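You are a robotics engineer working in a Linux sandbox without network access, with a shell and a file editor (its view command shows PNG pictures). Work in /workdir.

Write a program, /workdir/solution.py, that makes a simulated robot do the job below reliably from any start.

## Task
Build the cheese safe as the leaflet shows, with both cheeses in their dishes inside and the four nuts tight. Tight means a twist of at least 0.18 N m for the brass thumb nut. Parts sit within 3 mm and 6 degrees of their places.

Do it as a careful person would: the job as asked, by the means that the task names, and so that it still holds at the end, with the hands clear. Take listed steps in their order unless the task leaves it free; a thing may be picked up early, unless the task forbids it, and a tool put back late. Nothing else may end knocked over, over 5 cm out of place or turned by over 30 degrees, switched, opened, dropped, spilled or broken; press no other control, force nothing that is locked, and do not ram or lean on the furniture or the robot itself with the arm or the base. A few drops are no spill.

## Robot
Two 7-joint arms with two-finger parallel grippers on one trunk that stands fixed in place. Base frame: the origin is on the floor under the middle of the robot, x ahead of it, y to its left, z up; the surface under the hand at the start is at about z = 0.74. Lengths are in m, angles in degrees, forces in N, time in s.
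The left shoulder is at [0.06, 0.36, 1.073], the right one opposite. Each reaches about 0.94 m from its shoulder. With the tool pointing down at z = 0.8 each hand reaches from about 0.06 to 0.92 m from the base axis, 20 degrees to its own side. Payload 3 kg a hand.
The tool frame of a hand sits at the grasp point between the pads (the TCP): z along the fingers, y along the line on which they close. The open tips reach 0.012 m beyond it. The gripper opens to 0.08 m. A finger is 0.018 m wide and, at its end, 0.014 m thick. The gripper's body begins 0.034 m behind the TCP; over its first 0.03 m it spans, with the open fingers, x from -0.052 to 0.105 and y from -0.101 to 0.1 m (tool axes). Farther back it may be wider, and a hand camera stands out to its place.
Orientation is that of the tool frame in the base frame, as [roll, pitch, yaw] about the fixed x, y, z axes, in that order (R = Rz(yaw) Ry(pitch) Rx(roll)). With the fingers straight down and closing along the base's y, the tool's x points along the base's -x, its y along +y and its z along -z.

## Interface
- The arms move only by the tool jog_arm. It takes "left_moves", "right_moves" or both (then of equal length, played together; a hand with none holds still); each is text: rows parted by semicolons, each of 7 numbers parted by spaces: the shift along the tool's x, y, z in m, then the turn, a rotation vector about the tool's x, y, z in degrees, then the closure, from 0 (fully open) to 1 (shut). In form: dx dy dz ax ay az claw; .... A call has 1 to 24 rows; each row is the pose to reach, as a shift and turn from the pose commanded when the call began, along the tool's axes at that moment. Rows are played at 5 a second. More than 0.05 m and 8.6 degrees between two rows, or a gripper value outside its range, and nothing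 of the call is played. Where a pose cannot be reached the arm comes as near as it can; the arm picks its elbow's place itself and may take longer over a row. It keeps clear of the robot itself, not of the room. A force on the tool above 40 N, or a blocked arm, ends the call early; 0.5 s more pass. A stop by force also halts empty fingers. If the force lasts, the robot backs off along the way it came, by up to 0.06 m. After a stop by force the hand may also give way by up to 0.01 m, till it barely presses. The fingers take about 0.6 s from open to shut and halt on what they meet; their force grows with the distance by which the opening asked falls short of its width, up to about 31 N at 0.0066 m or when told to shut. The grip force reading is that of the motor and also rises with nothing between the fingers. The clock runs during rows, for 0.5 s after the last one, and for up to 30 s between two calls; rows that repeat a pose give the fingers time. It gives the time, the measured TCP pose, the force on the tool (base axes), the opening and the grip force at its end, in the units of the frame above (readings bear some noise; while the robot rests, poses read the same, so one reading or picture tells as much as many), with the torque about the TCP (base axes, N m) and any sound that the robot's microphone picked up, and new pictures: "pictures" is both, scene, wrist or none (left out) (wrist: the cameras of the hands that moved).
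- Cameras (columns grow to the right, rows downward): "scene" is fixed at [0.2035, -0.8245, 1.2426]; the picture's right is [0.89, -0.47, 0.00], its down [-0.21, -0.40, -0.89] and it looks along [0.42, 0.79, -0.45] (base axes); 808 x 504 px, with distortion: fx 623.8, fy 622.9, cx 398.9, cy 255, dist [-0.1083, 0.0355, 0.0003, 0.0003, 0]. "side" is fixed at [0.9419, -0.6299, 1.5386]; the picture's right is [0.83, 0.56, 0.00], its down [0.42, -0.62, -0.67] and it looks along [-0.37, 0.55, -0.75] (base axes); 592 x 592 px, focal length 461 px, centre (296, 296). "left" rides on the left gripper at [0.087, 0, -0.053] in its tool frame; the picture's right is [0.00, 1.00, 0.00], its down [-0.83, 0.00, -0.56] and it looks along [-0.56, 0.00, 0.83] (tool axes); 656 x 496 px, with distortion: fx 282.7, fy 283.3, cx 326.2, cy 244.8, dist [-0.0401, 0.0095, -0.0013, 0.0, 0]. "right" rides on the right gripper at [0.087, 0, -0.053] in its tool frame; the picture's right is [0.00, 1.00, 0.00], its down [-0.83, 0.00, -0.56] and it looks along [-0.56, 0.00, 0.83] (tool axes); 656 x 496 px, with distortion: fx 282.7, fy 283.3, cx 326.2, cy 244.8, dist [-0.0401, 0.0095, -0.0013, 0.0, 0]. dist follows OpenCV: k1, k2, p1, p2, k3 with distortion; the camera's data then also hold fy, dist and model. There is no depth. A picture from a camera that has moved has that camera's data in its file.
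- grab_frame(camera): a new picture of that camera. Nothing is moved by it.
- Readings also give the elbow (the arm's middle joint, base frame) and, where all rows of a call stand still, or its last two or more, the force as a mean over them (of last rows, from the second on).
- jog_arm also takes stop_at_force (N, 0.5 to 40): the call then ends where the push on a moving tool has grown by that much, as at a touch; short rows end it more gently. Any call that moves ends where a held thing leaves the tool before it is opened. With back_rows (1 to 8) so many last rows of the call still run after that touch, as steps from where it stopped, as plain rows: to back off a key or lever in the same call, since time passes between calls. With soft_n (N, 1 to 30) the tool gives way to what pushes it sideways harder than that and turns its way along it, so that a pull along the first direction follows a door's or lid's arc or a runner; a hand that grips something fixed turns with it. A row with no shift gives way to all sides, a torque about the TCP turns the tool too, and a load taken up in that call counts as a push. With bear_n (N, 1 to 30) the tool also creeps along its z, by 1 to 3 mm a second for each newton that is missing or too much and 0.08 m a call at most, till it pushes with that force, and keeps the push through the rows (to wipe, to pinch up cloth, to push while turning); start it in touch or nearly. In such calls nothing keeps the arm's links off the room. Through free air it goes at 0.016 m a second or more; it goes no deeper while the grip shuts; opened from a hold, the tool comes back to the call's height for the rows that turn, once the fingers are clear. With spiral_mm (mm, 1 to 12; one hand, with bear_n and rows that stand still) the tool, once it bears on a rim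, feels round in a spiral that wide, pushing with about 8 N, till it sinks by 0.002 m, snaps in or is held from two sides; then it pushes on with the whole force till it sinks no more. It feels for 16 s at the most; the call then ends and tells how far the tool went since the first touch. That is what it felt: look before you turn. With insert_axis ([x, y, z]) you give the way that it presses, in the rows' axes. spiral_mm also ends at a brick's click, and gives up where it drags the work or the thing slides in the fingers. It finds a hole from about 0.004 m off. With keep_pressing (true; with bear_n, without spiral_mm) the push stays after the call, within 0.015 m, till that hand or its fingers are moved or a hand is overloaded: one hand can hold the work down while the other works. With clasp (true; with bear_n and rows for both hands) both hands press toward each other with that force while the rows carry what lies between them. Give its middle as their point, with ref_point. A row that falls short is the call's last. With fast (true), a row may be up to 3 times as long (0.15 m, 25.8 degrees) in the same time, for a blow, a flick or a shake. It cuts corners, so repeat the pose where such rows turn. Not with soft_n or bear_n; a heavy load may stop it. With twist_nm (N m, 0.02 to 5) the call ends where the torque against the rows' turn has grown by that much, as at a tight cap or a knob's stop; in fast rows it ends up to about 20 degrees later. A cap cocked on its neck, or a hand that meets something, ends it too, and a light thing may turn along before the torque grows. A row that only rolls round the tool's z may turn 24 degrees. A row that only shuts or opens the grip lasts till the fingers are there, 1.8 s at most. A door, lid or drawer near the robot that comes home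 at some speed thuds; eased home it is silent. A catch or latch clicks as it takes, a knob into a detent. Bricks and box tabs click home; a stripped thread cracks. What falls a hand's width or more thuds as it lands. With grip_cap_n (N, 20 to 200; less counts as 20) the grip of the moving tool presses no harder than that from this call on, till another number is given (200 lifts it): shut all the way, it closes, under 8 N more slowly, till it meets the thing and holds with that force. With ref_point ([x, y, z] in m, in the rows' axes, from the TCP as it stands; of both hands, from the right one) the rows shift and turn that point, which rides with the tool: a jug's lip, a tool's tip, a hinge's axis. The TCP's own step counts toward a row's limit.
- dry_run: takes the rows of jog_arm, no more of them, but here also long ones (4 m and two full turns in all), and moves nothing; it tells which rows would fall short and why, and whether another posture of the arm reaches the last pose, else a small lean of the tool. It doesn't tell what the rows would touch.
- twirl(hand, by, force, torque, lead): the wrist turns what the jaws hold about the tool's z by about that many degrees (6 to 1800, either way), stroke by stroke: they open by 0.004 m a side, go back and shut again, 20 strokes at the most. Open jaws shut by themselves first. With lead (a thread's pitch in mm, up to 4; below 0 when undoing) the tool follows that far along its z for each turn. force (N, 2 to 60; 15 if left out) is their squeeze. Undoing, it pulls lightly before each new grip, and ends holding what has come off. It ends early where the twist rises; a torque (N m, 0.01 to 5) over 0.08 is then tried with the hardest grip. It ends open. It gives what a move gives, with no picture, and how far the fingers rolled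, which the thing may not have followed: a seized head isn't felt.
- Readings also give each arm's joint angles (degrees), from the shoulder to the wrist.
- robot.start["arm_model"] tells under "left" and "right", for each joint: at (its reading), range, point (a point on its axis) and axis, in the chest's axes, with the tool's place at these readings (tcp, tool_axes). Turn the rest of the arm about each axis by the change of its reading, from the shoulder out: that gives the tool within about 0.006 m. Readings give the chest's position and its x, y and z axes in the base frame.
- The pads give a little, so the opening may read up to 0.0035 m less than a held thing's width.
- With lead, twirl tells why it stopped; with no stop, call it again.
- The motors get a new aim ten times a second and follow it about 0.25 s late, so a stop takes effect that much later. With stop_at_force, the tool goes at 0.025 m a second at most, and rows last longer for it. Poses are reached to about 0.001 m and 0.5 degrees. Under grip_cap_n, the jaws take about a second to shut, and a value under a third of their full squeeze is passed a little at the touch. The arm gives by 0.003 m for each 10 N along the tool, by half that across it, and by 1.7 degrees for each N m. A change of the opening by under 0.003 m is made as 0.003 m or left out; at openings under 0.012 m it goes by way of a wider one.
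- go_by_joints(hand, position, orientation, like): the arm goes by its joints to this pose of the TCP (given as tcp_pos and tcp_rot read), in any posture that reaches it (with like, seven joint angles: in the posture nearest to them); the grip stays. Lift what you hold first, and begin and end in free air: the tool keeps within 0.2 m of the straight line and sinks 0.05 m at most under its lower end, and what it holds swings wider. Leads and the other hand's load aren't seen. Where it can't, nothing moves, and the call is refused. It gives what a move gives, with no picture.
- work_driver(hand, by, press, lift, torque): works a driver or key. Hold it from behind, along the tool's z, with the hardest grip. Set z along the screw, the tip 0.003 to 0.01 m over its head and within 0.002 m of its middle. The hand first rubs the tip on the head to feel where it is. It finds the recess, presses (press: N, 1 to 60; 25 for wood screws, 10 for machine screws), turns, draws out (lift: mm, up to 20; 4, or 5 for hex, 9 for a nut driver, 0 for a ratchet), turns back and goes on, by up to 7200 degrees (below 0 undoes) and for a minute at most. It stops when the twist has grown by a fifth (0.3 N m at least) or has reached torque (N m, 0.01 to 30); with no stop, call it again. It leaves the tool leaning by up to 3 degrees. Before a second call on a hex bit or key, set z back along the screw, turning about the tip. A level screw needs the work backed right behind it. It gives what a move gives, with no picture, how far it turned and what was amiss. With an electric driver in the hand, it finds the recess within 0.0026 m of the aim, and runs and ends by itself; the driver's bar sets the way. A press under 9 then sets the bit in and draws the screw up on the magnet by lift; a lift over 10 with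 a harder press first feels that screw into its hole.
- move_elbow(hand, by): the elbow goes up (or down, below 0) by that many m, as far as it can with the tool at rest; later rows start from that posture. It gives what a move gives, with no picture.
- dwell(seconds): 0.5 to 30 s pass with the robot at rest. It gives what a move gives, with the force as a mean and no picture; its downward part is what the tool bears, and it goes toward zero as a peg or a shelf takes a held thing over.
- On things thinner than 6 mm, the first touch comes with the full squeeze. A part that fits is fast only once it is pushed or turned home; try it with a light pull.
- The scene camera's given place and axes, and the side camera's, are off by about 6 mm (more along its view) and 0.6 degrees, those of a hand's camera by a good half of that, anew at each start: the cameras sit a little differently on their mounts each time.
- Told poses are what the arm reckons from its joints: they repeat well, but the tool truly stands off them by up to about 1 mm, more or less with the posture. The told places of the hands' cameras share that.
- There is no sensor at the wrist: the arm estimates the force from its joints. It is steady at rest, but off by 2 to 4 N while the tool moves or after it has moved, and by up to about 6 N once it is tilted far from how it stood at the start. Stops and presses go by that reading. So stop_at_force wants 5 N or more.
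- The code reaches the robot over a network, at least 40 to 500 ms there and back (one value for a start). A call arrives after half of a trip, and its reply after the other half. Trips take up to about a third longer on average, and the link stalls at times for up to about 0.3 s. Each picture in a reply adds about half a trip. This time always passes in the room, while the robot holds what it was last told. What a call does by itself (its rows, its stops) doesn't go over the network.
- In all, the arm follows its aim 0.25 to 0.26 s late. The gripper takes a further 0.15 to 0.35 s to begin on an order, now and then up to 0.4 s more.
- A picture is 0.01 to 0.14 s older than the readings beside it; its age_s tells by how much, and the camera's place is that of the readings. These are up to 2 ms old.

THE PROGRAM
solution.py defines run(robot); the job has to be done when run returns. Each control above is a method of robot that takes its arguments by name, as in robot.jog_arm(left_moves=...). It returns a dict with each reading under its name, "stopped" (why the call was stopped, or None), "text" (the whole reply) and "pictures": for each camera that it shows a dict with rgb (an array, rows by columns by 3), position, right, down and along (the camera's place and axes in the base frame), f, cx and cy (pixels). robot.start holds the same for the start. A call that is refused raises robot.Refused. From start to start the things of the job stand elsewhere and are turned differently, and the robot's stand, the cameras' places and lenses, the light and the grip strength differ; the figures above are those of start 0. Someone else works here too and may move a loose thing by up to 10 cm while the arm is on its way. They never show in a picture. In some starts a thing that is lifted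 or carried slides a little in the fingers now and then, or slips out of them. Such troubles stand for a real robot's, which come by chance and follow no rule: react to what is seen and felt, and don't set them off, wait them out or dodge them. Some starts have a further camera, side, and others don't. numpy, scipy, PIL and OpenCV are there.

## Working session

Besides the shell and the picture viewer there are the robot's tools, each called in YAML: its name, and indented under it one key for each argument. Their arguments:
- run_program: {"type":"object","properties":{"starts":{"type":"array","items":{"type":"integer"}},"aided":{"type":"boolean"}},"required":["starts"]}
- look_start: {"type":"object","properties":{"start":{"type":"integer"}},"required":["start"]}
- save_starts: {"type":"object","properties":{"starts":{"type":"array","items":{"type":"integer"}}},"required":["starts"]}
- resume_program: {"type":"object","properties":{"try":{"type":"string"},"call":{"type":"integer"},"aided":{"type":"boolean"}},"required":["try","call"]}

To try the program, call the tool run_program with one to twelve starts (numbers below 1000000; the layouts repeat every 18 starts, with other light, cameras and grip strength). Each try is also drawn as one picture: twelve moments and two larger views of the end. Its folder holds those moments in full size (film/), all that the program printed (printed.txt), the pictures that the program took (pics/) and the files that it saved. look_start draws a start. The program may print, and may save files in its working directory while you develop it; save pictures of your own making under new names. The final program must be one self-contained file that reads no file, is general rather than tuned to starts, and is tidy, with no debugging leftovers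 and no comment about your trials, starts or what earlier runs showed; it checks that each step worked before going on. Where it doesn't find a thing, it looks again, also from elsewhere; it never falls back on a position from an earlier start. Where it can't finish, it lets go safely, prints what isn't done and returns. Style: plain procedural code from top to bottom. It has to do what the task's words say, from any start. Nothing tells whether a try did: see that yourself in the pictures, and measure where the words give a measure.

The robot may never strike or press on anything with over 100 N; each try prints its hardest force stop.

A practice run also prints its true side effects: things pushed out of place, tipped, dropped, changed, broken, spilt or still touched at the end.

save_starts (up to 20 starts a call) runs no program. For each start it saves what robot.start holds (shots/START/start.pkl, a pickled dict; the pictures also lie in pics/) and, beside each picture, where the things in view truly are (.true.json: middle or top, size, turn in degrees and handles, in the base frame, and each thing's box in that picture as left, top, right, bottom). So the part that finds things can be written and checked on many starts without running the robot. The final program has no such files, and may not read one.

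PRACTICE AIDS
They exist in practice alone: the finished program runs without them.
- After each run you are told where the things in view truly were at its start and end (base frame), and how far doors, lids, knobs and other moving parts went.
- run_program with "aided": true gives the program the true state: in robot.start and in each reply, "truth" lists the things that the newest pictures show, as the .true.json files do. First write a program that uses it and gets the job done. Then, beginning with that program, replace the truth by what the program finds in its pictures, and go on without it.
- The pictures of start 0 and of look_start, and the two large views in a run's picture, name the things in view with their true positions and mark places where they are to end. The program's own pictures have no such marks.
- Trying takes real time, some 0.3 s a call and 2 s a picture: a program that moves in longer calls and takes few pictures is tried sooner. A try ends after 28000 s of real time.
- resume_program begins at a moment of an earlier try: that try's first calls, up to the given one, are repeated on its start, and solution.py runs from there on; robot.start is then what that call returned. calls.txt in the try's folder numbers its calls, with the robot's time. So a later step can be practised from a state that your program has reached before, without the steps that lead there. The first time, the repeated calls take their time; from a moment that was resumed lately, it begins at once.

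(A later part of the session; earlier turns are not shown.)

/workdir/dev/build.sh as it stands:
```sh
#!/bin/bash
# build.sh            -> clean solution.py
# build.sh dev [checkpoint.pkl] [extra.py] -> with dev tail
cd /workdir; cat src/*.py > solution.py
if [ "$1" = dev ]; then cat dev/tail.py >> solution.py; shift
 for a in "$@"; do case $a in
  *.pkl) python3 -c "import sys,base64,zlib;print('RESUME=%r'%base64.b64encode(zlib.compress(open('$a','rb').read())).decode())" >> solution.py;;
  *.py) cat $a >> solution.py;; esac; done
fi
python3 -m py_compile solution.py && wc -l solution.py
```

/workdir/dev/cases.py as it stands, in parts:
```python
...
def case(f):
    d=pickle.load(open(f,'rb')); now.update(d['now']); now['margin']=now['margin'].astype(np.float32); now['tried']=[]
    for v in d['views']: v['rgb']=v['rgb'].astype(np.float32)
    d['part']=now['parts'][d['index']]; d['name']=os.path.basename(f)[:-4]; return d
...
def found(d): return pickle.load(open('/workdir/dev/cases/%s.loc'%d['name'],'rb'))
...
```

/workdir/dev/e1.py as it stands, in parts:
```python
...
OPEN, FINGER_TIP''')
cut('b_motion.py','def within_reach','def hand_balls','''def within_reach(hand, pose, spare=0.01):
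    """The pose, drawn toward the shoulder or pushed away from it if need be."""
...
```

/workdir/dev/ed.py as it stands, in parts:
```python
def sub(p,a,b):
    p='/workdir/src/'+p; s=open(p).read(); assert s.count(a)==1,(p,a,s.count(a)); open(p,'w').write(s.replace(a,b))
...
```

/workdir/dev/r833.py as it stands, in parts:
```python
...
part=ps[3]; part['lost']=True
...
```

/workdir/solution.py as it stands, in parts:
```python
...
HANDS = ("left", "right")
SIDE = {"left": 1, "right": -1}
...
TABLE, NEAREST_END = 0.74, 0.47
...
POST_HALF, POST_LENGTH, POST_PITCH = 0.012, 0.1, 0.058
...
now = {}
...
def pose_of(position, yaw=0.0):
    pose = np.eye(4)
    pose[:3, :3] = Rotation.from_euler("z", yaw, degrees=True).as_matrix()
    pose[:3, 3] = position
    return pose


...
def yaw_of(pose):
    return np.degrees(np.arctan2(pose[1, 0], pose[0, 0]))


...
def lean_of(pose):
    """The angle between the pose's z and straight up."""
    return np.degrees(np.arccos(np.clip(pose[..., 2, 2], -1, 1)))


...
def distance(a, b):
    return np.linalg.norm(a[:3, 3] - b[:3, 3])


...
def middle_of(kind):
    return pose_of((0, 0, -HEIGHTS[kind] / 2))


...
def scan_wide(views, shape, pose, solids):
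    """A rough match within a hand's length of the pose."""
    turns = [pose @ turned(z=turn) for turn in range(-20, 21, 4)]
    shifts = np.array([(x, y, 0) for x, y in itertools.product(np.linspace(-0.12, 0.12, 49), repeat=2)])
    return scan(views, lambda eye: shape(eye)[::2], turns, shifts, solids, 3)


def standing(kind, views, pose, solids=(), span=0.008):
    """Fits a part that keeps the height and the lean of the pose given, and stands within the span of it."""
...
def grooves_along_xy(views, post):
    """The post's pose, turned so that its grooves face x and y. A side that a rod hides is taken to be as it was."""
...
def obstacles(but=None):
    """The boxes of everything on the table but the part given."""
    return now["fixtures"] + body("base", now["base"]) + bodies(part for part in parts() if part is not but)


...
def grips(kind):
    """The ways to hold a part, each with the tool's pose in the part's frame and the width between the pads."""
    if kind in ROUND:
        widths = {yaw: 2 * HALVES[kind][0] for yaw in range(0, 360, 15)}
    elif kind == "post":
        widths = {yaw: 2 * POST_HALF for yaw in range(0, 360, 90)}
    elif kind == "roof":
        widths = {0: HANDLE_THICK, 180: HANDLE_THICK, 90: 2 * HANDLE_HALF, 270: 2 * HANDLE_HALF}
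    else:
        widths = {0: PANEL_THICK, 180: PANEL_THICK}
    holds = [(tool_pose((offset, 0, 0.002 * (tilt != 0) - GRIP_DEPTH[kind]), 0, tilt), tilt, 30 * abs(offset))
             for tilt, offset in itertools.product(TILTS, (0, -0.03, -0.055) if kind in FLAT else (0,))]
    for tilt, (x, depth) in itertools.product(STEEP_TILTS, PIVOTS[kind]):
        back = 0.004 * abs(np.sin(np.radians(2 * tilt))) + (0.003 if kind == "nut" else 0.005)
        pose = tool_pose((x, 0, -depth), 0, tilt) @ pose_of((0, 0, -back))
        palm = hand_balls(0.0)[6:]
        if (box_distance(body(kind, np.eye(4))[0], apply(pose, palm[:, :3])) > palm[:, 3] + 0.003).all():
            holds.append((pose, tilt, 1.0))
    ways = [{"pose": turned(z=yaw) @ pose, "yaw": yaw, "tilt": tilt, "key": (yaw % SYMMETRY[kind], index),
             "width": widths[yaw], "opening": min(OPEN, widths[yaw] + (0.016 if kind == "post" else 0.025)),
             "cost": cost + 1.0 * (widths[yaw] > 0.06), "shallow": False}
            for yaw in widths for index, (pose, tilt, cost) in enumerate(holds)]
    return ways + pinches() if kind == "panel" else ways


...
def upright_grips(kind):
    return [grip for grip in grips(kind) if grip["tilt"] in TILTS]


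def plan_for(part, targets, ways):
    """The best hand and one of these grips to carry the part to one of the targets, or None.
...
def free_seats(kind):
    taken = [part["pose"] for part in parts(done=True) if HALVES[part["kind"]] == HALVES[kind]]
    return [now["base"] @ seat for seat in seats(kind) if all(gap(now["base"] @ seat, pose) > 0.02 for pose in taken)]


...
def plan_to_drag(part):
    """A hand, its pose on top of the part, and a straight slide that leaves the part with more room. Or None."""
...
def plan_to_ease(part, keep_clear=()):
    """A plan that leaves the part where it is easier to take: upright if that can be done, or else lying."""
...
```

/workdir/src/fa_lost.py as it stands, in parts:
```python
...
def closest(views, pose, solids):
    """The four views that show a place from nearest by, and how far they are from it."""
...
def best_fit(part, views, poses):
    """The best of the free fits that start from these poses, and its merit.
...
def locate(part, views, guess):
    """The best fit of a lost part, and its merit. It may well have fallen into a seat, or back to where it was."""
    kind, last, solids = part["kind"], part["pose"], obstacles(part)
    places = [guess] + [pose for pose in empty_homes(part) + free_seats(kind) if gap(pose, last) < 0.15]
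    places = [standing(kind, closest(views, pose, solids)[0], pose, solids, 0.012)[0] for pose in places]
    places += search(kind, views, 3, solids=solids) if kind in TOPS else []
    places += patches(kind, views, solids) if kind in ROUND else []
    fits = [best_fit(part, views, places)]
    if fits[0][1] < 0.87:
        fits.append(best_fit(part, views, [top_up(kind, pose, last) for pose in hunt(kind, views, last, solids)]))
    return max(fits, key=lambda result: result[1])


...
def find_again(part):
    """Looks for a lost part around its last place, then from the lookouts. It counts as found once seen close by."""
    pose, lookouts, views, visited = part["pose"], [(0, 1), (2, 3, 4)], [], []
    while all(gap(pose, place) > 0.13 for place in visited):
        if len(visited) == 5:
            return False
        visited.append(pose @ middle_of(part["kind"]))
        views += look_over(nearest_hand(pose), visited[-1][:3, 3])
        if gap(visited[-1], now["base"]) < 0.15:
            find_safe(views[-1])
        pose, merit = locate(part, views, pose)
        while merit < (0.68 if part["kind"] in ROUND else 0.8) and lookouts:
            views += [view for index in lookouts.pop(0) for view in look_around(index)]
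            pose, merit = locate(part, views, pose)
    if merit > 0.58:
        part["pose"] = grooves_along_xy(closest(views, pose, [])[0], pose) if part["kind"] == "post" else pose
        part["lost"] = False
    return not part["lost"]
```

```bash
cd /workdir && cp -r src src_bak8 && sed -n 237,262p solution.py && python - <<'EOF'
exec(open('dev/ed.py').read())
import inspect
print(open('dev/ed.py').read())
EOF
python - <<'EOF'
f='/workdir/src/fa_lost.py'; s=open(f).read()
a='''    places = [standing(kind, closest(views, pose, solids)[0], pose, solids, 0.012)[0] for pose in places]
'''
b='''    if kind == "post":
        on_end = pose_of((*guess[:2, 3], TABLE + POST_LENGTH), yaw_of(guess))
        places.append(scan_wide(closest(views, on_end, solids)[0], post_outline, on_end, solids))
'''
assert s.count(a)==1; s=s.replace(a,b+a)
a='''It may well have fallen into a seat, or back to where it was."""'''
assert s.count(a)==1
open(f,'w').write(s)
EOF
cat > dev/r833d.py <<'EOF'
exec(open('/workdir/dev/r833.py').read())
pose,merit=locate(part,views,part['pose']); print(pose[:3,3],lean_of(pose),merit)
part['pose']=grooves_along_xy(closest(views,pose,[])[0],pose); print(yaw_of(part['pose']))
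now['reply']={k:v for h in HANDS for k,v in ((h+'_tcp_pos',[0.45,0.3*SIDE[h],1.02]),(h+'_tcp_rot',[180,0,180]),(h+'_gripper_width',0.08))}
for name,p in (('seat',plan_for(part,free_seats('post'),upright_grips('post'))),('ease',plan_to_ease(part))):
    print(name,p and (p['hand'],p['cost'],p['grip']['yaw'],p['grip']['tilt'],p['target'][:3,3],lean_of(p['target'])))
print('drag',plan_to_drag(part))
EOF
OMP_NUM_THREADS=1 python dev/r833d.py
```

```text
def play(paths, **options):
    """Plays a list of poses for each hand given. Returns False if the robot stopped early or fell short."""
    count = max(len(path) for path in paths.values())
    paths = {hand: path + path[-1:] * (count - len(path)) for hand, path in paths.items()}
    starts = {hand: tool(hand) for hand in paths}
    for first in range(0, count, 20):
        rows = {hand + "_moves": rows_text(hand, starts[hand], path[first:first + 20]) for hand, path in paths.items()}
        now["reply"] = now["robot"].jog_arm(**rows, **options)
        starts = {hand: path[min(first + 20, count) - 1] for hand, path in paths.items()}
        if now["reply"]["stopped"] or any(distance(tool(hand), pose) > 0.015 for hand, pose in starts.items()):
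            return False
    return True


def move(hand, *goals, stride=0.045, settle=0, **options):
    """Goes through the goals in straight lines."""
    path = [tool(hand)]
    for goal in goals:
        path += line_to(hand, path[-1], goal, stride, 8.0)
    return play({hand: path[1:] + path[-1:] * settle}, **options)


def move_both(goals, settle=0):
    paths = {hand: line_to(hand, tool(hand), goal, 0.045, 8.0) for hand, goal in goals.items()}
    return play({hand: path + path[-1:] * settle for hand, path in paths.items()})

def sub(p,a,b):
    p='/workdir/src/'+p; s=open(p).read(); assert s.count(a)==1,(p,a,s.count(a)); open(p,'w').write(s.replace(a,b))
def cut(p,a,b,new):
    """replaces from the start of a up to (not including) b; b None = to the end"""
    p='/workdir/src/'+p; s=open(p).read(); i=s.index(a); j=len(s) if b is None else s.index(b,i+1); open(p,'w').write(s[:i]+new+s[j:])

centre [array([0.498, 0.204, 1.022]), array([0.498, 0.205, 1.022]), array([0.497, 0.206, 1.022])]
True [0.556 0.062 0.74 ]
[0.489 0.203 0.84 ] 0.0 0.8717919346080094
146.17950600820527
seat ('right', np.float64(6.70120765628969), 270, 0, array([ 0.616, -0.037,  0.862]), np.float64(0.0))
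ease ('left', np.float64(4.193976155100868), 90, 0, array([0.52, 0.43, 0.84]), np.float64(8.537736462515939e-07))
drag ('left', array([[-0.5  ,  0.866,  0.   ,  0.489],
       [ 0.866,  0.5  ,  0.   ,  0.203],
       [ 0.   ,  0.   , -1.   ,  0.852],
       [ 0.   ,  0.   ,  0.   ,  1.   ]]), array([ 0.031,  0.127, -0.   ]))
```

```bash
cd /workdir && grep -h -A1 "SLIP" runs/047_*/log.txt | head -8; python - <<'EOF'
exec(open('/workdir/dev/ed.py').read())
sub('b_motion.py','''        starts = {hand: path[min(first + 20, count) - 1] for hand, path in paths.items()}
''','''        starts = {hand: path[min(first + 20, count) - 1] for hand, path in paths.items()}
        if "left the tool" in (now["reply"]["stopped"] or ""):
            print("A part has slipped out of the fingers.")
''')
sub('fa_lost.py','''    pose, lookouts, views, visited = part["pose"], [(0, 1), (2, 3, 4)], [], []
''','''    print("Looking for a lost %s." % part["kind"])
    pose, lookouts, views, visited = part["pose"], [(0, 1), (2, 3, 4)], [], []
''')
EOF
cat > dev/r833e.py <<'EOF'
import sys; k=int(sys.argv[1]); sys.argv=sys.argv[:1]
exec(open('/workdir/dev/cases.py').read())
for f in sorted(glob.glob('dev/cases/post*.pkl'))[k::2]:
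    d=case(f); p=d['part']; views=d['views']; solids=obstacles(p)
    on_end=pose_of((*p['pose'][:2,3],TABLE+POST_LENGTH),yaw_of(p['pose']))
    q=scan_wide(closest(views,on_end,solids)[0],post_outline,on_end,solids)
    q=standing('post',closest(views,q,solids)[0],q,solids,0.012)[0]
    q,m=best_fit(p,views,[q])
    old=found(d) if os.path.exists('dev/cases/%s.loc'%d['name']) else None
    print(d['name'],'%.2f'%m,'lean %.0f'%lean_of(q),'old',None if old is None else 'lean %.0f off %.0f'%(lean_of(old),1e3*distance(old@middle_of('post'),q@middle_of('post'))),flush=True)
EOF
export OMP_NUM_THREADS=1; (timeout 200 python dev/r833e.py 0 > /tmp/e0.txt 2>&1 &  timeout 200 python dev/r833e.py 1 > /tmp/e1.txt 2>&1; wait); cat /tmp/e0.txt /tmp/e1.txt | sort -k2 -r | head -50; dev/build.sh; diff solution.py final_048.txt; awk 'length>120' solution.py
```

```text
[331] EVENT SLIP nut 4.3s [array([ 731.7, -210. , 1019.7])]
[331] stopped in row 7 (right hand): the held thing left the tool; the commanded pose is now the measured one
--
[299] EVENT SLIP nut 4.2s [array([ 379.3, -148.5, 1015.1])]
[299] stopped in row 5 (left hand): the held thing left the tool; the commanded pose is now the measured one
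--
[117] EVENT SLIP post 1.7s [array([534.7, 148.7, 876.8])]
[117] stopped in row 3 (left hand): the held thing left the tool; the commanded pose is now the measured one
post_514_225 1.11 lean 90 old lean 90 off 0
post_809_216 1.11 lean 90 old None
post_514_181 1.10 lean 90 old lean 90 off 0
post_514_365 1.09 lean 0 old lean 0 off 0
post_515_157 1.08 lean 90 old lean 90 off 0
post_514_288 1.08 lean 0 old lean 0 off 0
post_512_126 1.08 lean 0 old lean 0 off 0
post_203_175 1.08 lean 0 old lean 0 off 0
post_809_256 1.08 lean 0 old None
post_515_236 1.07 lean 0 old lean 0 off 0
post_400_152 1.07 lean 0 old lean 0 off 0
post_513_125 1.06 lean 0 old lean 0 off 0
post_800_199 1.06 lean 0 old None
post_800_141 1.05 lean 90 old None
post_510_117 1.05 lean 0 old lean 0 off 0
post_210_135 1.05 lean 0 old lean 0 off 0
post_209_166 1.05 lean 0 old lean 0 off 0
post_513_178 1.03 lean 0 old lean 0 off 0
post_213_134 1.03 lean 0 old lean 0 off 0
post_404_203 1.02 lean 90 old lean 90 off 0
post_505_293 1.02 lean 0 old lean 0 off 0
post_631_116 1.01 lean 0 old None
post_513_196 1.00 lean 0 old lean 0 off 0
post_405_145 0.99 lean 0 old lean 0 off 0
post_511_209 0.96 lean 90 old lean 90 off 0
post_404_226 0.95 lean 0 old lean 0 off 0
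post_512_321 0.94 lean 90 old lean 90 off 0
post_512_278 0.93 lean 90 old lean 90 off 0
post_404_117 0.88 lean 0 old lean 0 off 0
post_809_173 0.88 lean 0 old None
post_511_141 0.29 lean 0 old lean 90 off 42
post_404_255 0.16 lean 0 old lean 90 off 162
post_511_163 0.11 lean 12 old lean 90 off 56
post_512_237 0.09 lean 10 old lean 90 off 50
post_404_172 0.00 lean 0 old lean 90 off 303
post_214_188 0.00 lean 0 old lean 90 off 243
post_512_212 0.00 lean 0 old lean 90 off 198
post_215_123 0.00 lean 0 old lean 89 off 271
post_199_087 0.00 lean 0 old lean 87 off 266
post_403_107 0.00 lean 0 old lean 86 off 189
post_115_133 0.00 lean 0 old lean 84 off 226
post_514_157 0.00 lean 0 old lean 69 off 222
post_206_135 0.00 lean 0 old lean 115 off 232
post_515_126 0.00 lean 0 old lean 110 off 244
post_514_329 0.00 lean 0 old lean 0 off 137
post_200_233 0.00 lean 0 old lean 0 off 131
post_809_191 0.00 lean 0 old None
post_800_110 0.00 lean 0 old None
2152 solution.py
246,247d245
<         if "left the tool" in (now["reply"]["stopped"] or ""):
<             print("A part has slipped out of the fingers.")
1319,1321d1316
<     if kind == "post":
<         on_end = pose_of((*guess[:2, 3], TABLE + POST_LENGTH), yaw_of(guess))
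<         places.append(scan_wide(closest(views, on_end, solids)[0], post_outline, on_end, solids))
1343d1337
<     print("Looking for a lost %s." % part["kind"])
```

run_program:
  starts: [833,836,837,838,839,840,841,842,843,844,845,846]

```text
start 833: the program ran to its end; ended at 1467 s after 381 calls; force stops 0; side effects: none; picture: runs/049_start833/film.png
truly, at the start (base frame, m): cheese safe base middle [0.693, 0.042, 0.813], turned -13.0 degrees; corner post middle [0.411, 0.375, 0.802], turned -87.0 degrees; corner post middle [0.413, 0.317, 0.802], turned -87.0 degrees; corner post middle [0.416, 0.259, 0.802], turned 3.0 degrees; corner post middle [0.419, 0.201, 0.802], turned 93.0 degrees; gauze panel middle [0.651, 0.31, 0.798], turned -101.0 degrees; gauze panel middle [0.698, 0.301, 0.798], turned -101.0 degrees; gauze panel middle [0.745, 0.291, 0.798], turned -101.0 degrees; back board middle [0.792, 0.282, 0.798], turned -101.0 degrees; small cured cheese middle [0.397, -0.084, 0.759], turned -46.0 degrees; small cured cheese middle [0.61, -0.171, 0.759], turned 95.0 degrees; cheese safe roof middle [0.719, -0.373, 0.758], turned 145.0 degrees; brass thumb nut middle [0.522, -0.099, 0.748], turned 34.0 degrees; brass thumb nut middle [0.341, -0.369, 0.748], turned -80.0 degrees; brass thumb nut middle [0.731, -0.113, 0.748], turned -61.0 degrees; brass thumb nut middle [0.53, 0.187, 0.748], turned -129.0 degrees
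truly, at the end (base frame, m): cheese safe base middle [0.553, 0.06, 0.813], turned -12.0 degrees; corner post middle [0.615, -0.037, 0.812], turned 78.0 degrees; corner post middle [0.49, 0.158, 0.812], turned -104.0 degrees; corner post middle [0.454, -0.002, 0.812], turned -12.0 degrees; corner post middle [0.65, 0.124, 0.812], turned 168.0 degrees; gauze panel middle [0.536, -0.02, 0.814], turned -13.0 degrees; gauze panel middle [0.632, 0.043, 0.814], turned -102.0 degrees; gauze panel middle [0.473, 0.078, 0.814], turned -102.0 degrees; back board middle [0.57, 0.14, 0.814], turned -12.0 degrees; small cured cheese middle [0.585, 0.054, 0.783], turned -43.0 degrees; small cured cheese middle [0.522, 0.067, 0.783], turned -157.0 degrees; cheese safe roof middle [0.553, 0.06, 0.88], turned -12.0 degrees; brass thumb nut middle [0.65, 0.123, 0.88], turned 7.0 degrees; brass thumb nut middle [0.455, -0.002, 0.88], turned -66.0 degrees; brass thumb nut middle [0.49, 0.158, 0.88], turned -45.0 degrees; brass thumb nut middle [0.615, -0.037, 0.88], turned -109.0 degrees
The cheese safe is built.

start 836: the program ran to its end; ended at 1308 s after 355 calls; force stops 0; side effects: none; picture: runs/049_start836/film.png
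truly, at the start (base frame, m): cheese safe base middle [0.411, 0.037, 0.813], turned 110.0 degrees; corner post middle [0.442, 0.409, 0.802], turned -90.0 degrees; corner post middle [0.442, 0.351, 0.802], turned -90.0 degrees; corner post middle [0.441, 0.293, 0.802], turned 0.0 degrees; corner post middle [0.441, 0.235, 0.802], turned 90.0 degrees; gauze panel middle [0.633, 0.308, 0.798], turned -118.0 degrees; gauze panel middle [0.676, 0.286, 0.798], turned -118.0 degrees; gauze panel middle [0.718, 0.264, 0.798], turned -118.0 degrees; back board middle [0.761, 0.242, 0.798], turned -118.0 degrees; small cured cheese middle [0.684, 0.071, 0.759], turned -109.0 degrees; small cured cheese middle [0.467, -0.361, 0.759], turned 70.0 degrees; cheese safe roof middle [0.659, -0.282, 0.758], turned -100.0 degrees; brass thumb nut middle [0.64, -0.449, 0.748], turned 22.0 degrees; brass thumb nut middle [0.358, -0.157, 0.748], turned -41.0 degrees; brass thumb nut middle [0.728, -0.126, 0.748], turned -31.0 degrees; brass thumb nut middle [0.635, -0.027, 0.748], turned -93.0 degrees
truly, at the end (base frame, m): cheese safe base middle [0.409, 0.037, 0.813], turned 110.0 degrees; corner post middle [0.304, 0.086, 0.812], turned -70.0 degrees; corner post middle [0.459, 0.142, 0.812], turned -160.0 degrees; corner post middle [0.36, -0.068, 0.812], turned 22.0 degrees; corner post middle [0.515, -0.012, 0.812], turned 110.0 degrees; gauze panel middle [0.383, 0.114, 0.814], turned -160.0 degrees; gauze panel middle [0.438, -0.04, 0.814], turned -160.0 degrees; gauze panel middle [0.332, 0.009, 0.814], turned -70.0 degrees; back board middle [0.487, 0.065, 0.814], turned -70.0 degrees; small cured cheese middle [0.421, 0.006, 0.783], turned 165.0 degrees; small cured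 cheese middle [0.398, 0.067, 0.783], turned 135.0 degrees; cheese safe roof middle [0.41, 0.036, 0.88], turned -70.0 degrees; brass thumb nut middle [0.36, -0.068, 0.88], turned 65.0 degrees; brass thumb nut middle [0.304, 0.086, 0.88], turned -78.0 degrees; brass thumb nut middle [0.514, -0.012, 0.88], turned -22.0 degrees; brass thumb nut middle [0.458, 0.142, 0.88], turned -145.0 degrees
The cheese safe is built.

start 837: the program ran to its end; ended at 1371 s after 392 calls; force stops 0; side effects: none; picture: runs/049_start837/film.png
truly, at the start (base frame, m): cheese safe base middle [0.637, 0.106, 0.813], turned -75.0 degrees; corner post middle [0.424, 0.415, 0.802], turned -85.0 degrees; corner post middle [0.429, 0.357, 0.802], turned -85.0 degrees; corner post middle [0.434, 0.299, 0.802], turned 5.0 degrees; corner post middle [0.439, 0.241, 0.802], turned 95.0 degrees; gauze panel middle [0.636, 0.346, 0.798], turned -87.0 degrees; gauze panel middle [0.684, 0.349, 0.798], turned -87.0 degrees; gauze panel middle [0.732, 0.351, 0.798], turned -87.0 degrees; back board middle [0.78, 0.353, 0.798], turned -87.0 degrees; small cured cheese middle [0.443, 0.128, 0.759], turned -105.0 degrees; small cured cheese middle [0.689, -0.321, 0.759], turned 135.0 degrees; cheese safe roof middle [0.723, -0.147, 0.758], turned -91.0 degrees; brass thumb nut middle [0.423, -0.282, 0.748], turned -151.0 degrees; brass thumb nut middle [0.415, -0.017, 0.748], turned 33.0 degrees; brass thumb nut middle [0.797, 0.065, 0.748], turned -175.0 degrees; brass thumb nut middle [0.844, 0.358, 0.748], turned -55.0 degrees
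truly, at the end (base frame, m): cheese safe base middle [0.557, 0.067, 0.813], turned -75.0 degrees; corner post middle [0.614, 0.169, 0.812], turned -167.0 degrees; corner post middle [0.456, 0.125, 0.812], turned -74.0 degrees; corner post middle [0.5, -0.033, 0.812], turned 14.0 degrees; corner post middle [0.658, 0.01, 0.812], turned 106.0 degrees; gauze panel middle [0.579, -0.011, 0.814], turned -164.0 degrees; gauze panel middle [0.536, 0.147, 0.814], turned 16.0 degrees; gauze panel middle [0.479, 0.045, 0.814], turned -74.0 degrees; back board middle [0.636, 0.089, 0.814], turned -75.0 degrees; small cured cheese middle [0.549, 0.098, 0.783], turned -60.0 degrees; small cured cheese middle [0.565, 0.036, 0.783], turned 104.0 degrees; cheese safe roof middle [0.558, 0.067, 0.88], turned -75.0 degrees; brass thumb nut middle [0.5, -0.033, 0.88], turned -86.0 degrees; brass thumb nut middle [0.456, 0.125, 0.88], turned 77.0 degrees; brass thumb nut middle [0.615, 0.168, 0.88], turned 108.0 degrees; brass thumb nut middle [0.658, 0.01, 0.88], turned -168.0 degrees
The cheese safe is built.

start 838: the program ran to its end; ended at 1283 s after 357 calls; force stops 0; side effects: none; picture: runs/049_start838/film.png
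truly, at the start (base frame, m): cheese safe base middle [0.683, -0.02, 0.813], turned -94.0 degrees; corner post middle [0.541, 0.367, 0.802], turned -75.0 degrees; corner post middle [0.557, 0.311, 0.802], turned -75.0 degrees; corner post middle [0.572, 0.255, 0.802], turned 15.0 degrees; corner post middle [0.587, 0.199, 0.802], turned 105.0 degrees; gauze panel middle [0.745, 0.29, 0.798], turned -111.0 degrees; gauze panel middle [0.79, 0.272, 0.798], turned -111.0 degrees; gauze panel middle [0.834, 0.255, 0.798], turned -111.0 degrees; back board middle [0.879, 0.237, 0.798], turned -111.0 degrees; small cured cheese middle [0.472, -0.055, 0.759], turned 162.0 degrees; small cured cheese middle [0.551, -0.267, 0.759], turned 9.0 degrees; cheese safe roof middle [0.753, -0.286, 0.758], turned -85.0 degrees; brass thumb nut middle [0.615, -0.478, 0.748], turned 168.0 degrees; brass thumb nut middle [0.801, -0.462, 0.748], turned -121.0 degrees; brass thumb nut middle [0.9, -0.174, 0.748], turned 30.0 degrees; brass thumb nut middle [0.844, -0.127, 0.748], turned -50.0 degrees
truly, at the end (base frame, m): cheese safe base middle [0.567, 0.037, 0.813], turned -93.0 degrees; corner post middle [0.644, -0.049, 0.812], turned 87.0 degrees; corner post middle [0.49, 0.125, 0.812], turned -93.0 degrees; corner post middle [0.481, -0.04, 0.812], turned -4.0 degrees; corner post middle [0.654, 0.114, 0.812], turned 177.0 degrees; gauze panel middle [0.562, -0.045, 0.814], turned -3.0 degrees; gauze panel middle [0.573, 0.119, 0.814], turned -4.0 degrees; gauze panel middle [0.649, 0.033, 0.814], turned -94.0 degrees; back board middle [0.486, 0.043, 0.814], turned -94.0 degrees; small cured cheese middle [0.57, 0.07, 0.783], turned 169.0 degrees; small cured cheese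 middle [0.564, 0.005, 0.783], turned -55.0 degrees; cheese safe roof middle [0.567, 0.038, 0.88], turned -93.0 degrees; brass thumb nut middle [0.644, -0.049, 0.88], turned -166.0 degrees; brass thumb nut middle [0.654, 0.114, 0.88], turned -101.0 degrees; brass thumb nut middle [0.894, -0.077, 0.748], turned 16.0 degrees; brass thumb nut middle [0.48, -0.04, 0.88], turned -24.0 degrees
Looking for a lost nut.
Looking for a lost panel.
Not done: thumb nuts, tightening 1 of the nuts

start 839: the program ran to its end; ended at 1457 s after 370 calls; force stops 0; side effects: none; picture: runs/049_start839/film.png
truly, at the start (base frame, m): cheese safe base middle [0.486, 0.017, 0.813], turned -108.0 degrees; corner post middle [0.421, 0.378, 0.802], turned -63.0 degrees; corner post middle [0.447, 0.327, 0.802], turned -63.0 degrees; corner post middle [0.474, 0.275, 0.802], turned 27.0 degrees; corner post middle [0.5, 0.224, 0.802], turned 117.0 degrees; gauze panel middle [0.659, 0.272, 0.798], turned -98.0 degrees; gauze panel middle [0.707, 0.265, 0.798], turned -98.0 degrees; gauze panel middle [0.754, 0.258, 0.798], turned -98.0 degrees; back board middle [0.802, 0.251, 0.798], turned -98.0 degrees; small cured cheese middle [0.8, 0.033, 0.759], turned 5.0 degrees; small cured cheese middle [0.486, -0.249, 0.759], turned 84.0 degrees; cheese safe roof middle [0.672, -0.357, 0.758], turned -88.0 degrees; brass thumb nut middle [0.418, -0.178, 0.748], turned -75.0 degrees; brass thumb nut middle [0.682, -0.146, 0.748], turned 121.0 degrees; brass thumb nut middle [0.688, 0.048, 0.748], turned 117.0 degrees; brass thumb nut middle [0.721, -0.086, 0.748], turned 118.0 degrees
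truly, at the end (base frame, m): cheese safe base middle [0.483, 0.018, 0.813], turned -108.0 degrees; corner post middle [0.536, -0.086, 0.812], turned 72.0 degrees; corner post middle [0.429, 0.121, 0.812], turned -103.0 degrees; corner post middle [0.38, -0.036, 0.812], turned -17.0 degrees; corner post middle [0.586, 0.071, 0.812], turned 162.0 degrees; gauze panel middle [0.459, -0.06, 0.814], turned -18.0 degrees; gauze panel middle [0.508, 0.097, 0.814], turned -18.0 degrees; gauze panel middle [0.562, -0.007, 0.814], turned -108.0 degrees; small cured cheese middle [0.493, 0.05, 0.783], turned 11.0 degrees; small cured cheese middle [0.475, -0.014, 0.783], turned 96.0 degrees; cheese safe roof middle [0.484, 0.017, 0.88], turned -108.0 degrees; brass thumb nut middle [0.43, 0.121, 0.88], turned -61.0 degrees; brass thumb nut middle [0.537, -0.085, 0.88], turned 103.0 degrees; brass thumb nut middle [0.586, 0.071, 0.88], turned 142.0 degrees; brass thumb nut middle [0.38, -0.036, 0.88], turned 101.0 degrees; hand towel middle [0.172, 0.74, 1.075], its own corners [[0.039, 0.728, 0.943], [0.296, 0.724, 0.948], [0.299, 0.746, 0.944], [0.047, 0.75, 0.945]], 11% lying open
Looking for a lost cheese.
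The cheese safe is built.

start 840: the program ran to its end; ended at 1461 s after 372 calls; force stops 0; side effects: none; picture: runs/049_start840/film.png
truly, at the start (base frame, m): cheese safe base middle [0.587, 0.098, 0.813], turned -5.0 degrees; corner post middle [0.57, 0.434, 0.802], turned -87.0 degrees; corner post middle [0.573, 0.376, 0.802], turned -87.0 degrees; corner post middle [0.575, 0.318, 0.802], turned 3.0 degrees; corner post middle [0.578, 0.26, 0.802], turned 93.0 degrees; gauze panel middle [0.695, 0.344, 0.798], turned -73.0 degrees; gauze panel middle [0.741, 0.358, 0.798], turned -73.0 degrees; gauze panel middle [0.786, 0.372, 0.798], turned -73.0 degrees; back board middle [0.832, 0.387, 0.798], turned -73.0 degrees; small cured cheese middle [0.554, -0.174, 0.759], turned 90.0 degrees; small cured cheese middle [0.572, -0.341, 0.759], turned 51.0 degrees; cheese safe roof middle [0.765, -0.17, 0.758], turned -92.0 degrees; brass thumb nut middle [0.459, -0.113, 0.748], turned 123.0 degrees; brass thumb nut middle [0.455, -0.184, 0.748], turned 73.0 degrees; brass thumb nut middle [0.838, 0.132, 0.748], turned -66.0 degrees; brass thumb nut middle [0.58, -0.109, 0.748], turned -178.0 degrees
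truly, at the end (base frame, m): cheese safe base middle [0.508, 0.097, 0.813], turned -5.0 degrees; corner post middle [0.597, 0.172, 0.812], turned 174.0 degrees; corner post middle [0.433, 0.186, 0.812], turned -95.0 degrees; corner post middle [0.419, 0.023, 0.812], turned -5.0 degrees; corner post middle [0.583, 0.009, 0.812], turned 84.0 degrees; gauze panel middle [0.502, 0.016, 0.814], turned -5.0 degrees; gauze panel middle [0.59, 0.091, 0.814], turned -95.0 degrees; gauze panel middle [0.426, 0.105, 0.814], turned -95.0 degrees; back board middle [0.516, 0.18, 0.814], turned -5.0 degrees; small cured cheese middle [0.541, 0.095, 0.783], turned 100.0 degrees; small cured cheese middle [0.476, 0.1, 0.783], turned -180.0 degrees; cheese safe roof middle [0.509, 0.098, 0.88], turned -5.0 degrees; brass thumb nut middle [0.433, 0.186, 0.88], turned 126.0 degrees; brass thumb nut middle [0.419, 0.023, 0.88], turned 51.0 degrees; brass thumb nut middle [0.597, 0.172, 0.88], turned -164.0 degrees; brass thumb nut middle [0.582, 0.009, 0.88], turned 166.0 degrees
The cheese safe is built.

start 841: the program ran to its end; ended at 1602 s after 448 calls; force stops 0; side effects: none; picture: runs/049_start841/film.png
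truly, at the start (base frame, m): cheese safe base middle [0.614, -0.045, 0.813], turned -82.0 degrees; corner post middle [0.466, 0.309, 0.802], turned -67.0 degrees; corner post middle [0.489, 0.256, 0.802], turned -67.0 degrees; corner post middle [0.512, 0.203, 0.802], turned 23.0 degrees; corner post middle [0.534, 0.149, 0.802], turned 113.0 degrees; gauze panel middle [0.657, 0.273, 0.798], turned -93.0 degrees; gauze panel middle [0.705, 0.271, 0.798], turned -93.0 degrees; gauze panel middle [0.753, 0.268, 0.798], turned -93.0 degrees; back board middle [0.801, 0.266, 0.798], turned -93.0 degrees; small cured cheese middle [0.425, -0.067, 0.759], turned 44.0 degrees; small cured cheese middle [0.436, -0.255, 0.759], turned -109.0 degrees; cheese safe roof middle [0.621, -0.283, 0.758], turned -87.0 degrees; brass thumb nut middle [0.46, -0.425, 0.748], turned 92.0 degrees; brass thumb nut middle [0.387, -0.35, 0.748], turned -33.0 degrees; brass thumb nut middle [0.799, -0.158, 0.748], turned 16.0 degrees; brass thumb nut middle [0.783, 0.015, 0.748], turned -98.0 degrees
truly, at the end (base frame, m): cheese safe base middle [0.555, -0.046, 0.813], turned -82.0 degrees; corner post middle [0.648, -0.116, 0.812], turned 97.0 degrees; corner post middle [0.486, -0.14, 0.812], turned 8.0 degrees; corner post middle [0.462, 0.023, 0.812], turned -83.0 degrees; corner post middle [0.624, 0.047, 0.812], turned -172.0 degrees; gauze panel middle [0.567, -0.127, 0.814], turned -171.0 degrees; gauze panel middle [0.544, 0.035, 0.814], turned 9.0 degrees; gauze panel middle [0.474, -0.059, 0.814], turned -82.0 degrees; back board middle [0.637, -0.035, 0.814], turned -82.0 degrees; small cured cheese middle [0.551, -0.013, 0.783], turned -38.0 degrees; small cured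 cheese middle [0.559, -0.078, 0.783], turned -43.0 degrees; cheese safe roof middle [0.555, -0.047, 0.88], turned -82.0 degrees; brass thumb nut middle [0.485, -0.139, 0.88], turned 117.0 degrees; brass thumb nut middle [0.648, -0.116, 0.88], turned -7.0 degrees; brass thumb nut middle [0.462, 0.023, 0.88], turned 53.0 degrees; brass thumb nut middle [0.624, 0.047, 0.88], turned -41.0 degrees
A part has slipped out of the fingers.
Looking for a lost cheese.
A part has slipped out of the fingers.
Looking for a lost cheese.
A part has slipped out of the fingers.
Looking for a lost nut.
The cheese safe is built.

start 842: the program ran to its end; ended at 1460 s after 389 calls; force stops 0; side effects: none; picture: runs/049_start842/film.png
truly, at the start (base frame, m): cheese safe base middle [0.682, -0.042, 0.813], turned -6.0 degrees; corner post middle [0.433, 0.31, 0.802], turned -78.0 degrees; corner post middle [0.445, 0.254, 0.802], turned -78.0 degrees; corner post middle [0.457, 0.197, 0.802], turned 12.0 degrees; corner post middle [0.47, 0.14, 0.802], turned 102.0 degrees; gauze panel middle [0.603, 0.304, 0.798], turned -101.0 degrees; gauze panel middle [0.65, 0.295, 0.798], turned -101.0 degrees; gauze panel middle [0.697, 0.285, 0.798], turned -101.0 degrees; back board middle [0.744, 0.276, 0.798], turned -101.0 degrees; small cured cheese middle [0.302, -0.237, 0.759], turned 129.0 degrees; small cured cheese middle [0.403, -0.101, 0.759], turned -15.0 degrees; cheese safe roof middle [0.683, -0.272, 0.758], turned -89.0 degrees; brass thumb nut middle [0.525, -0.533, 0.748], turned -129.0 degrees; brass thumb nut middle [0.445, -0.252, 0.748], turned 9.0 degrees; brass thumb nut middle [0.821, 0.252, 0.748], turned -120.0 degrees; brass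 thumb nut middle [0.518, -0.005, 0.748], turned 12.0 degrees
truly, at the end (base frame, m): cheese safe base middle [0.58, -0.023, 0.813], turned -5.0 degrees; corner post middle [0.655, -0.112, 0.812], turned 88.0 degrees; corner post middle [0.505, 0.066, 0.812], turned -95.0 degrees; corner post middle [0.492, -0.098, 0.812], turned -6.0 degrees; corner post middle [0.669, 0.053, 0.812], turned 176.0 degrees; gauze panel middle [0.574, -0.105, 0.814], turned -5.0 degrees; gauze panel middle [0.662, -0.03, 0.814], turned -95.0 degrees; gauze panel middle [0.499, -0.015, 0.814], turned -95.0 degrees; back board middle [0.587, 0.06, 0.814], turned -5.0 degrees; small cured cheese middle [0.613, -0.025, 0.783], turned -115.0 degrees; small cured cheese middle [0.548, -0.019, 0.783], turned 10.0 degrees; cheese safe roof middle [0.58, -0.023, 0.88], turned 176.0 degrees; brass thumb nut middle [0.492, -0.098, 0.88], turned -105.0 degrees; brass thumb nut middle [0.669, 0.053, 0.88], turned 1.0 degrees; brass thumb nut middle [0.505, 0.066, 0.88], turned 136.0 degrees; brass thumb nut middle [0.655, -0.111, 0.88], turned -22.0 degrees
Looking for a lost roof.
The cheese safe is built.

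start 843: the program ran to its end; ended at 1501 s after 407 calls; force stops 0; side effects: none; picture: runs/049_start843/film.png
truly, at the start (base frame, m): cheese safe base middle [0.495, -0.011, 0.813], turned -104.0 degrees; corner post middle [0.569, 0.338, 0.802], turned -115.0 degrees; corner post middle [0.544, 0.285, 0.802], turned -115.0 degrees; corner post middle [0.52, 0.233, 0.802], turned -25.0 degrees; corner post middle [0.496, 0.18, 0.802], turned 65.0 degrees; gauze panel middle [0.692, 0.254, 0.798], turned -114.0 degrees; gauze panel middle [0.735, 0.234, 0.798], turned -114.0 degrees; gauze panel middle [0.779, 0.215, 0.798], turned -114.0 degrees; back board middle [0.823, 0.195, 0.798], turned -114.0 degrees; small cured cheese middle [0.699, 0.003, 0.759], turned 141.0 degrees; small cured cheese middle [0.433, -0.258, 0.759], turned -30.0 degrees; cheese safe roof middle [0.744, -0.303, 0.758], turned -88.0 degrees; brass thumb nut middle [0.617, -0.504, 0.748], turned -130.0 degrees; brass thumb nut middle [0.824, -0.443, 0.748], turned 29.0 degrees; brass thumb nut middle [0.861, 0.053, 0.748], turned 176.0 degrees; brass thumb nut middle [0.7, -0.071, 0.748], turned -165.0 degrees
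truly, at the end (base frame, m): cheese safe base middle [0.455, -0.051, 0.813], turned -106.0 degrees; corner post middle [0.512, -0.153, 0.812], turned 74.0 degrees; corner post middle [0.398, 0.05, 0.812], turned -107.0 degrees; corner post middle [0.353, -0.108, 0.812], turned -15.0 degrees; corner post middle [0.556, 0.005, 0.812], turned 164.0 degrees; gauze panel middle [0.433, -0.13, 0.814], turned -16.0 degrees; gauze panel middle [0.534, -0.073, 0.814], turned -106.0 degrees; gauze panel middle [0.478, 0.028, 0.814], turned -16.0 degrees; back board middle [0.376, -0.028, 0.814], turned -106.0 degrees; small cured cheese middle [0.464, -0.02, 0.783], turned -150.0 degrees; small cured cheese middle [0.447, -0.082, 0.783], turned -4.0 degrees; cheese safe roof middle [0.455, -0.051, 0.88], turned -106.0 degrees; brass thumb nut middle [0.512, -0.152, 0.88], turned -116.0 degrees; brass thumb nut middle [0.556, 0.006, 0.88], turned 38.0 degrees; brass thumb nut middle [0.398, 0.05, 0.88], turned -124.0 degrees; brass thumb nut middle [0.354, -0.108, 0.88], turned 150.0 degrees
A part has slipped out of the fingers.
Looking for a lost cheese.
Looking for a lost nut.
The cheese safe is built.

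start 844: the program ran to its end; ended at 1305 s after 368 calls; force stops 0; side effects: none; picture: runs/049_start844/film.png
truly, at the start (base frame, m): cheese safe base middle [0.44, -0.086, 0.813], turned 4.0 degrees; corner post middle [0.481, 0.314, 0.802], turned -122.0 degrees; corner post middle [0.451, 0.265, 0.802], turned -122.0 degrees; corner post middle [0.42, 0.215, 0.802], turned -32.0 degrees; corner post middle [0.389, 0.166, 0.802], turned 58.0 degrees; gauze panel middle [0.629, 0.103, 0.798], turned -61.0 degrees; gauze panel middle [0.671, 0.126, 0.798], turned -61.0 degrees; gauze panel middle [0.714, 0.149, 0.798], turned -61.0 degrees; back board middle [0.756, 0.172, 0.798], turned -61.0 degrees; small cured cheese middle [0.441, -0.513, 0.759], turned -139.0 degrees; small cured cheese middle [0.487, -0.404, 0.759], turned -53.0 degrees; cheese safe roof middle [0.714, -0.316, 0.758], turned -88.0 degrees; brass thumb nut middle [0.535, -0.25, 0.748], turned -60.0 degrees; brass thumb nut middle [0.621, -0.483, 0.748], turned 91.0 degrees; brass thumb nut middle [0.583, -0.097, 0.748], turned -93.0 degrees; brass thumb nut middle [0.805, -0.047, 0.748], turned 102.0 degrees
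truly, at the end (base frame, m): cheese safe base middle [0.436, -0.086, 0.813], turned 4.0 degrees; corner post middle [0.36, -0.173, 0.812], turned 4.0 degrees; corner post middle [0.513, 0.002, 0.812], turned -178.0 degrees; corner post middle [0.349, -0.01, 0.812], turned -86.0 degrees; corner post middle [0.524, -0.162, 0.812], turned 93.0 degrees; gauze panel middle [0.441, -0.167, 0.814], turned -176.0 degrees; gauze panel middle [0.354, -0.092, 0.814], turned -86.0 degrees; gauze panel middle [0.518, -0.081, 0.814], turned -86.0 degrees; back board middle [0.431, -0.003, 0.814], turned -176.0 degrees; small cured cheese middle [0.403, -0.088, 0.783], turned -150.0 degrees; small cured cheese middle [0.468, -0.084, 0.783], turned -19.0 degrees; cheese safe roof middle [0.436, -0.085, 0.88], turned -176.0 degrees; brass thumb nut middle [0.513, 0.001, 0.88], turned -94.0 degrees; brass thumb nut middle [0.36, -0.174, 0.88], turned 133.0 degrees; brass thumb nut middle [0.524, -0.162, 0.88], turned -51.0 degrees; brass thumb nut middle [0.349, -0.01, 0.88], turned 140.0 degrees
The cheese safe is built.

start 845: the program ran to its end; ended at 1589 s after 438 calls; force stops 1, the hardest at 40 N; side effects: none; picture: runs/049_start845/film.png
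truly, at the start (base frame, m): cheese safe base middle [0.665, -0.078, 0.813], turned -88.0 degrees; corner post middle [0.567, 0.288, 0.802], turned -95.0 degrees; corner post middle [0.562, 0.23, 0.802], turned -95.0 degrees; corner post middle [0.557, 0.172, 0.802], turned -5.0 degrees; corner post middle [0.551, 0.114, 0.802], turned 85.0 degrees; gauze panel middle [0.699, 0.248, 0.798], turned -113.0 degrees; gauze panel middle [0.743, 0.229, 0.798], turned -113.0 degrees; gauze panel middle [0.787, 0.211, 0.798], turned -113.0 degrees; back board middle [0.832, 0.192, 0.798], turned -113.0 degrees; small cured cheese middle [0.495, -0.154, 0.759], turned 133.0 degrees; small cured cheese middle [0.665, -0.532, 0.759], turned -129.0 degrees; cheese safe roof middle [0.719, -0.331, 0.758], turned -96.0 degrees; brass thumb nut middle [0.444, -0.4, 0.748], turned 66.0 degrees; brass thumb nut middle [0.536, -0.609, 0.748], turned -48.0 degrees; brass thumb nut middle [0.468, -0.245, 0.748], turned -9.0 degrees; brass thumb nut middle [0.812, 0.049, 0.748], turned -37.0 degrees
truly, at the end (base frame, m): cheese safe base middle [0.565, -0.039, 0.813], turned -88.0 degrees; corner post middle [0.65, -0.118, 0.812], turned 92.0 degrees; corner post middle [0.486, -0.124, 0.812], turned 3.0 degrees; corner post middle [0.48, 0.04, 0.812], turned -88.0 degrees; corner post middle [0.644, 0.046, 0.812], turned -178.0 degrees; gauze panel middle [0.568, -0.121, 0.814], turned -178.0 degrees; gauze panel middle [0.563, 0.042, 0.814], turned 2.0 degrees; gauze panel middle [0.483, -0.043, 0.814], turned -88.0 degrees; back board middle [0.648, -0.037, 0.814], turned -88.0 degrees; small cured cheese middle [0.567, -0.072, 0.783], turned 177.0 degrees; small cured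 cheese middle [0.565, -0.006, 0.783], turned -47.0 degrees; cheese safe roof middle [0.565, -0.04, 0.88], turned -88.0 degrees; brass thumb nut middle [0.486, -0.124, 0.88], turned 85.0 degrees; brass thumb nut middle [0.644, 0.046, 0.88], turned -8.0 degrees; brass thumb nut middle [0.65, -0.118, 0.88], turned -9.0 degrees; brass thumb nut middle [0.48, 0.04, 0.88], turned 155.0 degrees
A part has slipped out of the fingers.
Looking for a lost cheese.
Looking for a lost roof.
The cheese safe is built.

start 846: the program ran to its end; ended at 1904 s after 536 calls; force stops 0; side effects: none; picture: runs/049_start846/film.png
truly, at the start (base frame, m): cheese safe base middle [0.648, 0.021, 0.813], turned -86.0 degrees; corner post middle [0.528, 0.373, 0.802], turned -98.0 degrees; corner post middle [0.52, 0.316, 0.802], turned -98.0 degrees; corner post middle [0.511, 0.259, 0.802], turned -8.0 degrees; corner post middle [0.503, 0.201, 0.802], turned 82.0 degrees; gauze panel middle [0.746, 0.24, 0.798], turned -79.0 degrees; gauze panel middle [0.794, 0.249, 0.798], turned -79.0 degrees; gauze panel middle [0.841, 0.258, 0.798], turned -79.0 degrees; back board middle [0.888, 0.267, 0.798], turned -79.0 degrees; small cured cheese middle [0.576, -0.201, 0.759], turned 151.0 degrees; small cured cheese middle [0.618, -0.286, 0.759], turned 86.0 degrees; cheese safe roof middle [0.795, -0.26, 0.758], turned -90.0 degrees; brass thumb nut middle [0.454, -0.313, 0.748], turned 54.0 degrees; brass thumb nut middle [0.645, -0.432, 0.748], turned -113.0 degrees; brass thumb nut middle [0.846, -0.058, 0.748], turned 8.0 degrees; brass thumb nut middle [0.848, 0.021, 0.748], turned 100.0 degrees
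truly, at the end (base frame, m): cheese safe base middle [0.508, 0.018, 0.813], turned -87.0 degrees; corner post middle [0.595, -0.06, 0.812], turned 93.0 degrees; corner post middle [0.421, 0.094, 0.812], turned -87.0 degrees; corner post middle [0.431, -0.07, 0.812], turned 3.0 degrees; corner post middle [0.585, 0.104, 0.812], turned -177.0 degrees; gauze panel middle [0.513, -0.065, 0.814], turned -177.0 degrees; gauze panel middle [0.503, 0.099, 0.814], turned 3.0 degrees; gauze panel middle [0.426, 0.012, 0.814], turned -87.0 degrees; back board middle [0.589, 0.022, 0.814], turned -86.0 degrees; small cured cheese middle [0.509, -0.015, 0.783], turned 78.0 degrees; small cured cheese middle [0.506, 0.051, 0.783], turned 120.0 degrees; cheese safe roof middle [0.508, 0.017, 0.88], turned -87.0 degrees; brass thumb nut middle [0.431, -0.069, 0.88], turned 71.0 degrees; brass thumb nut middle [0.594, -0.059, 0.88], turned -95.0 degrees; brass thumb nut middle [0.421, 0.095, 0.88], turned 40.0 degrees; brass thumb nut middle [0.585, 0.104, 0.88], turned -53.0 degrees
A part has slipped out of the fingers.
Looking for a lost roof.
A part has slipped out of the fingers.
Looking for a lost nut.
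A part has slipped out of the fingers.
Looking for a lost nut.
Looking for a lost nut.
Looking for a lost nut.
A part has slipped out of the fingers.
Looking for a lost nut.
Looking for a lost nut.
The cheese safe is built.
```

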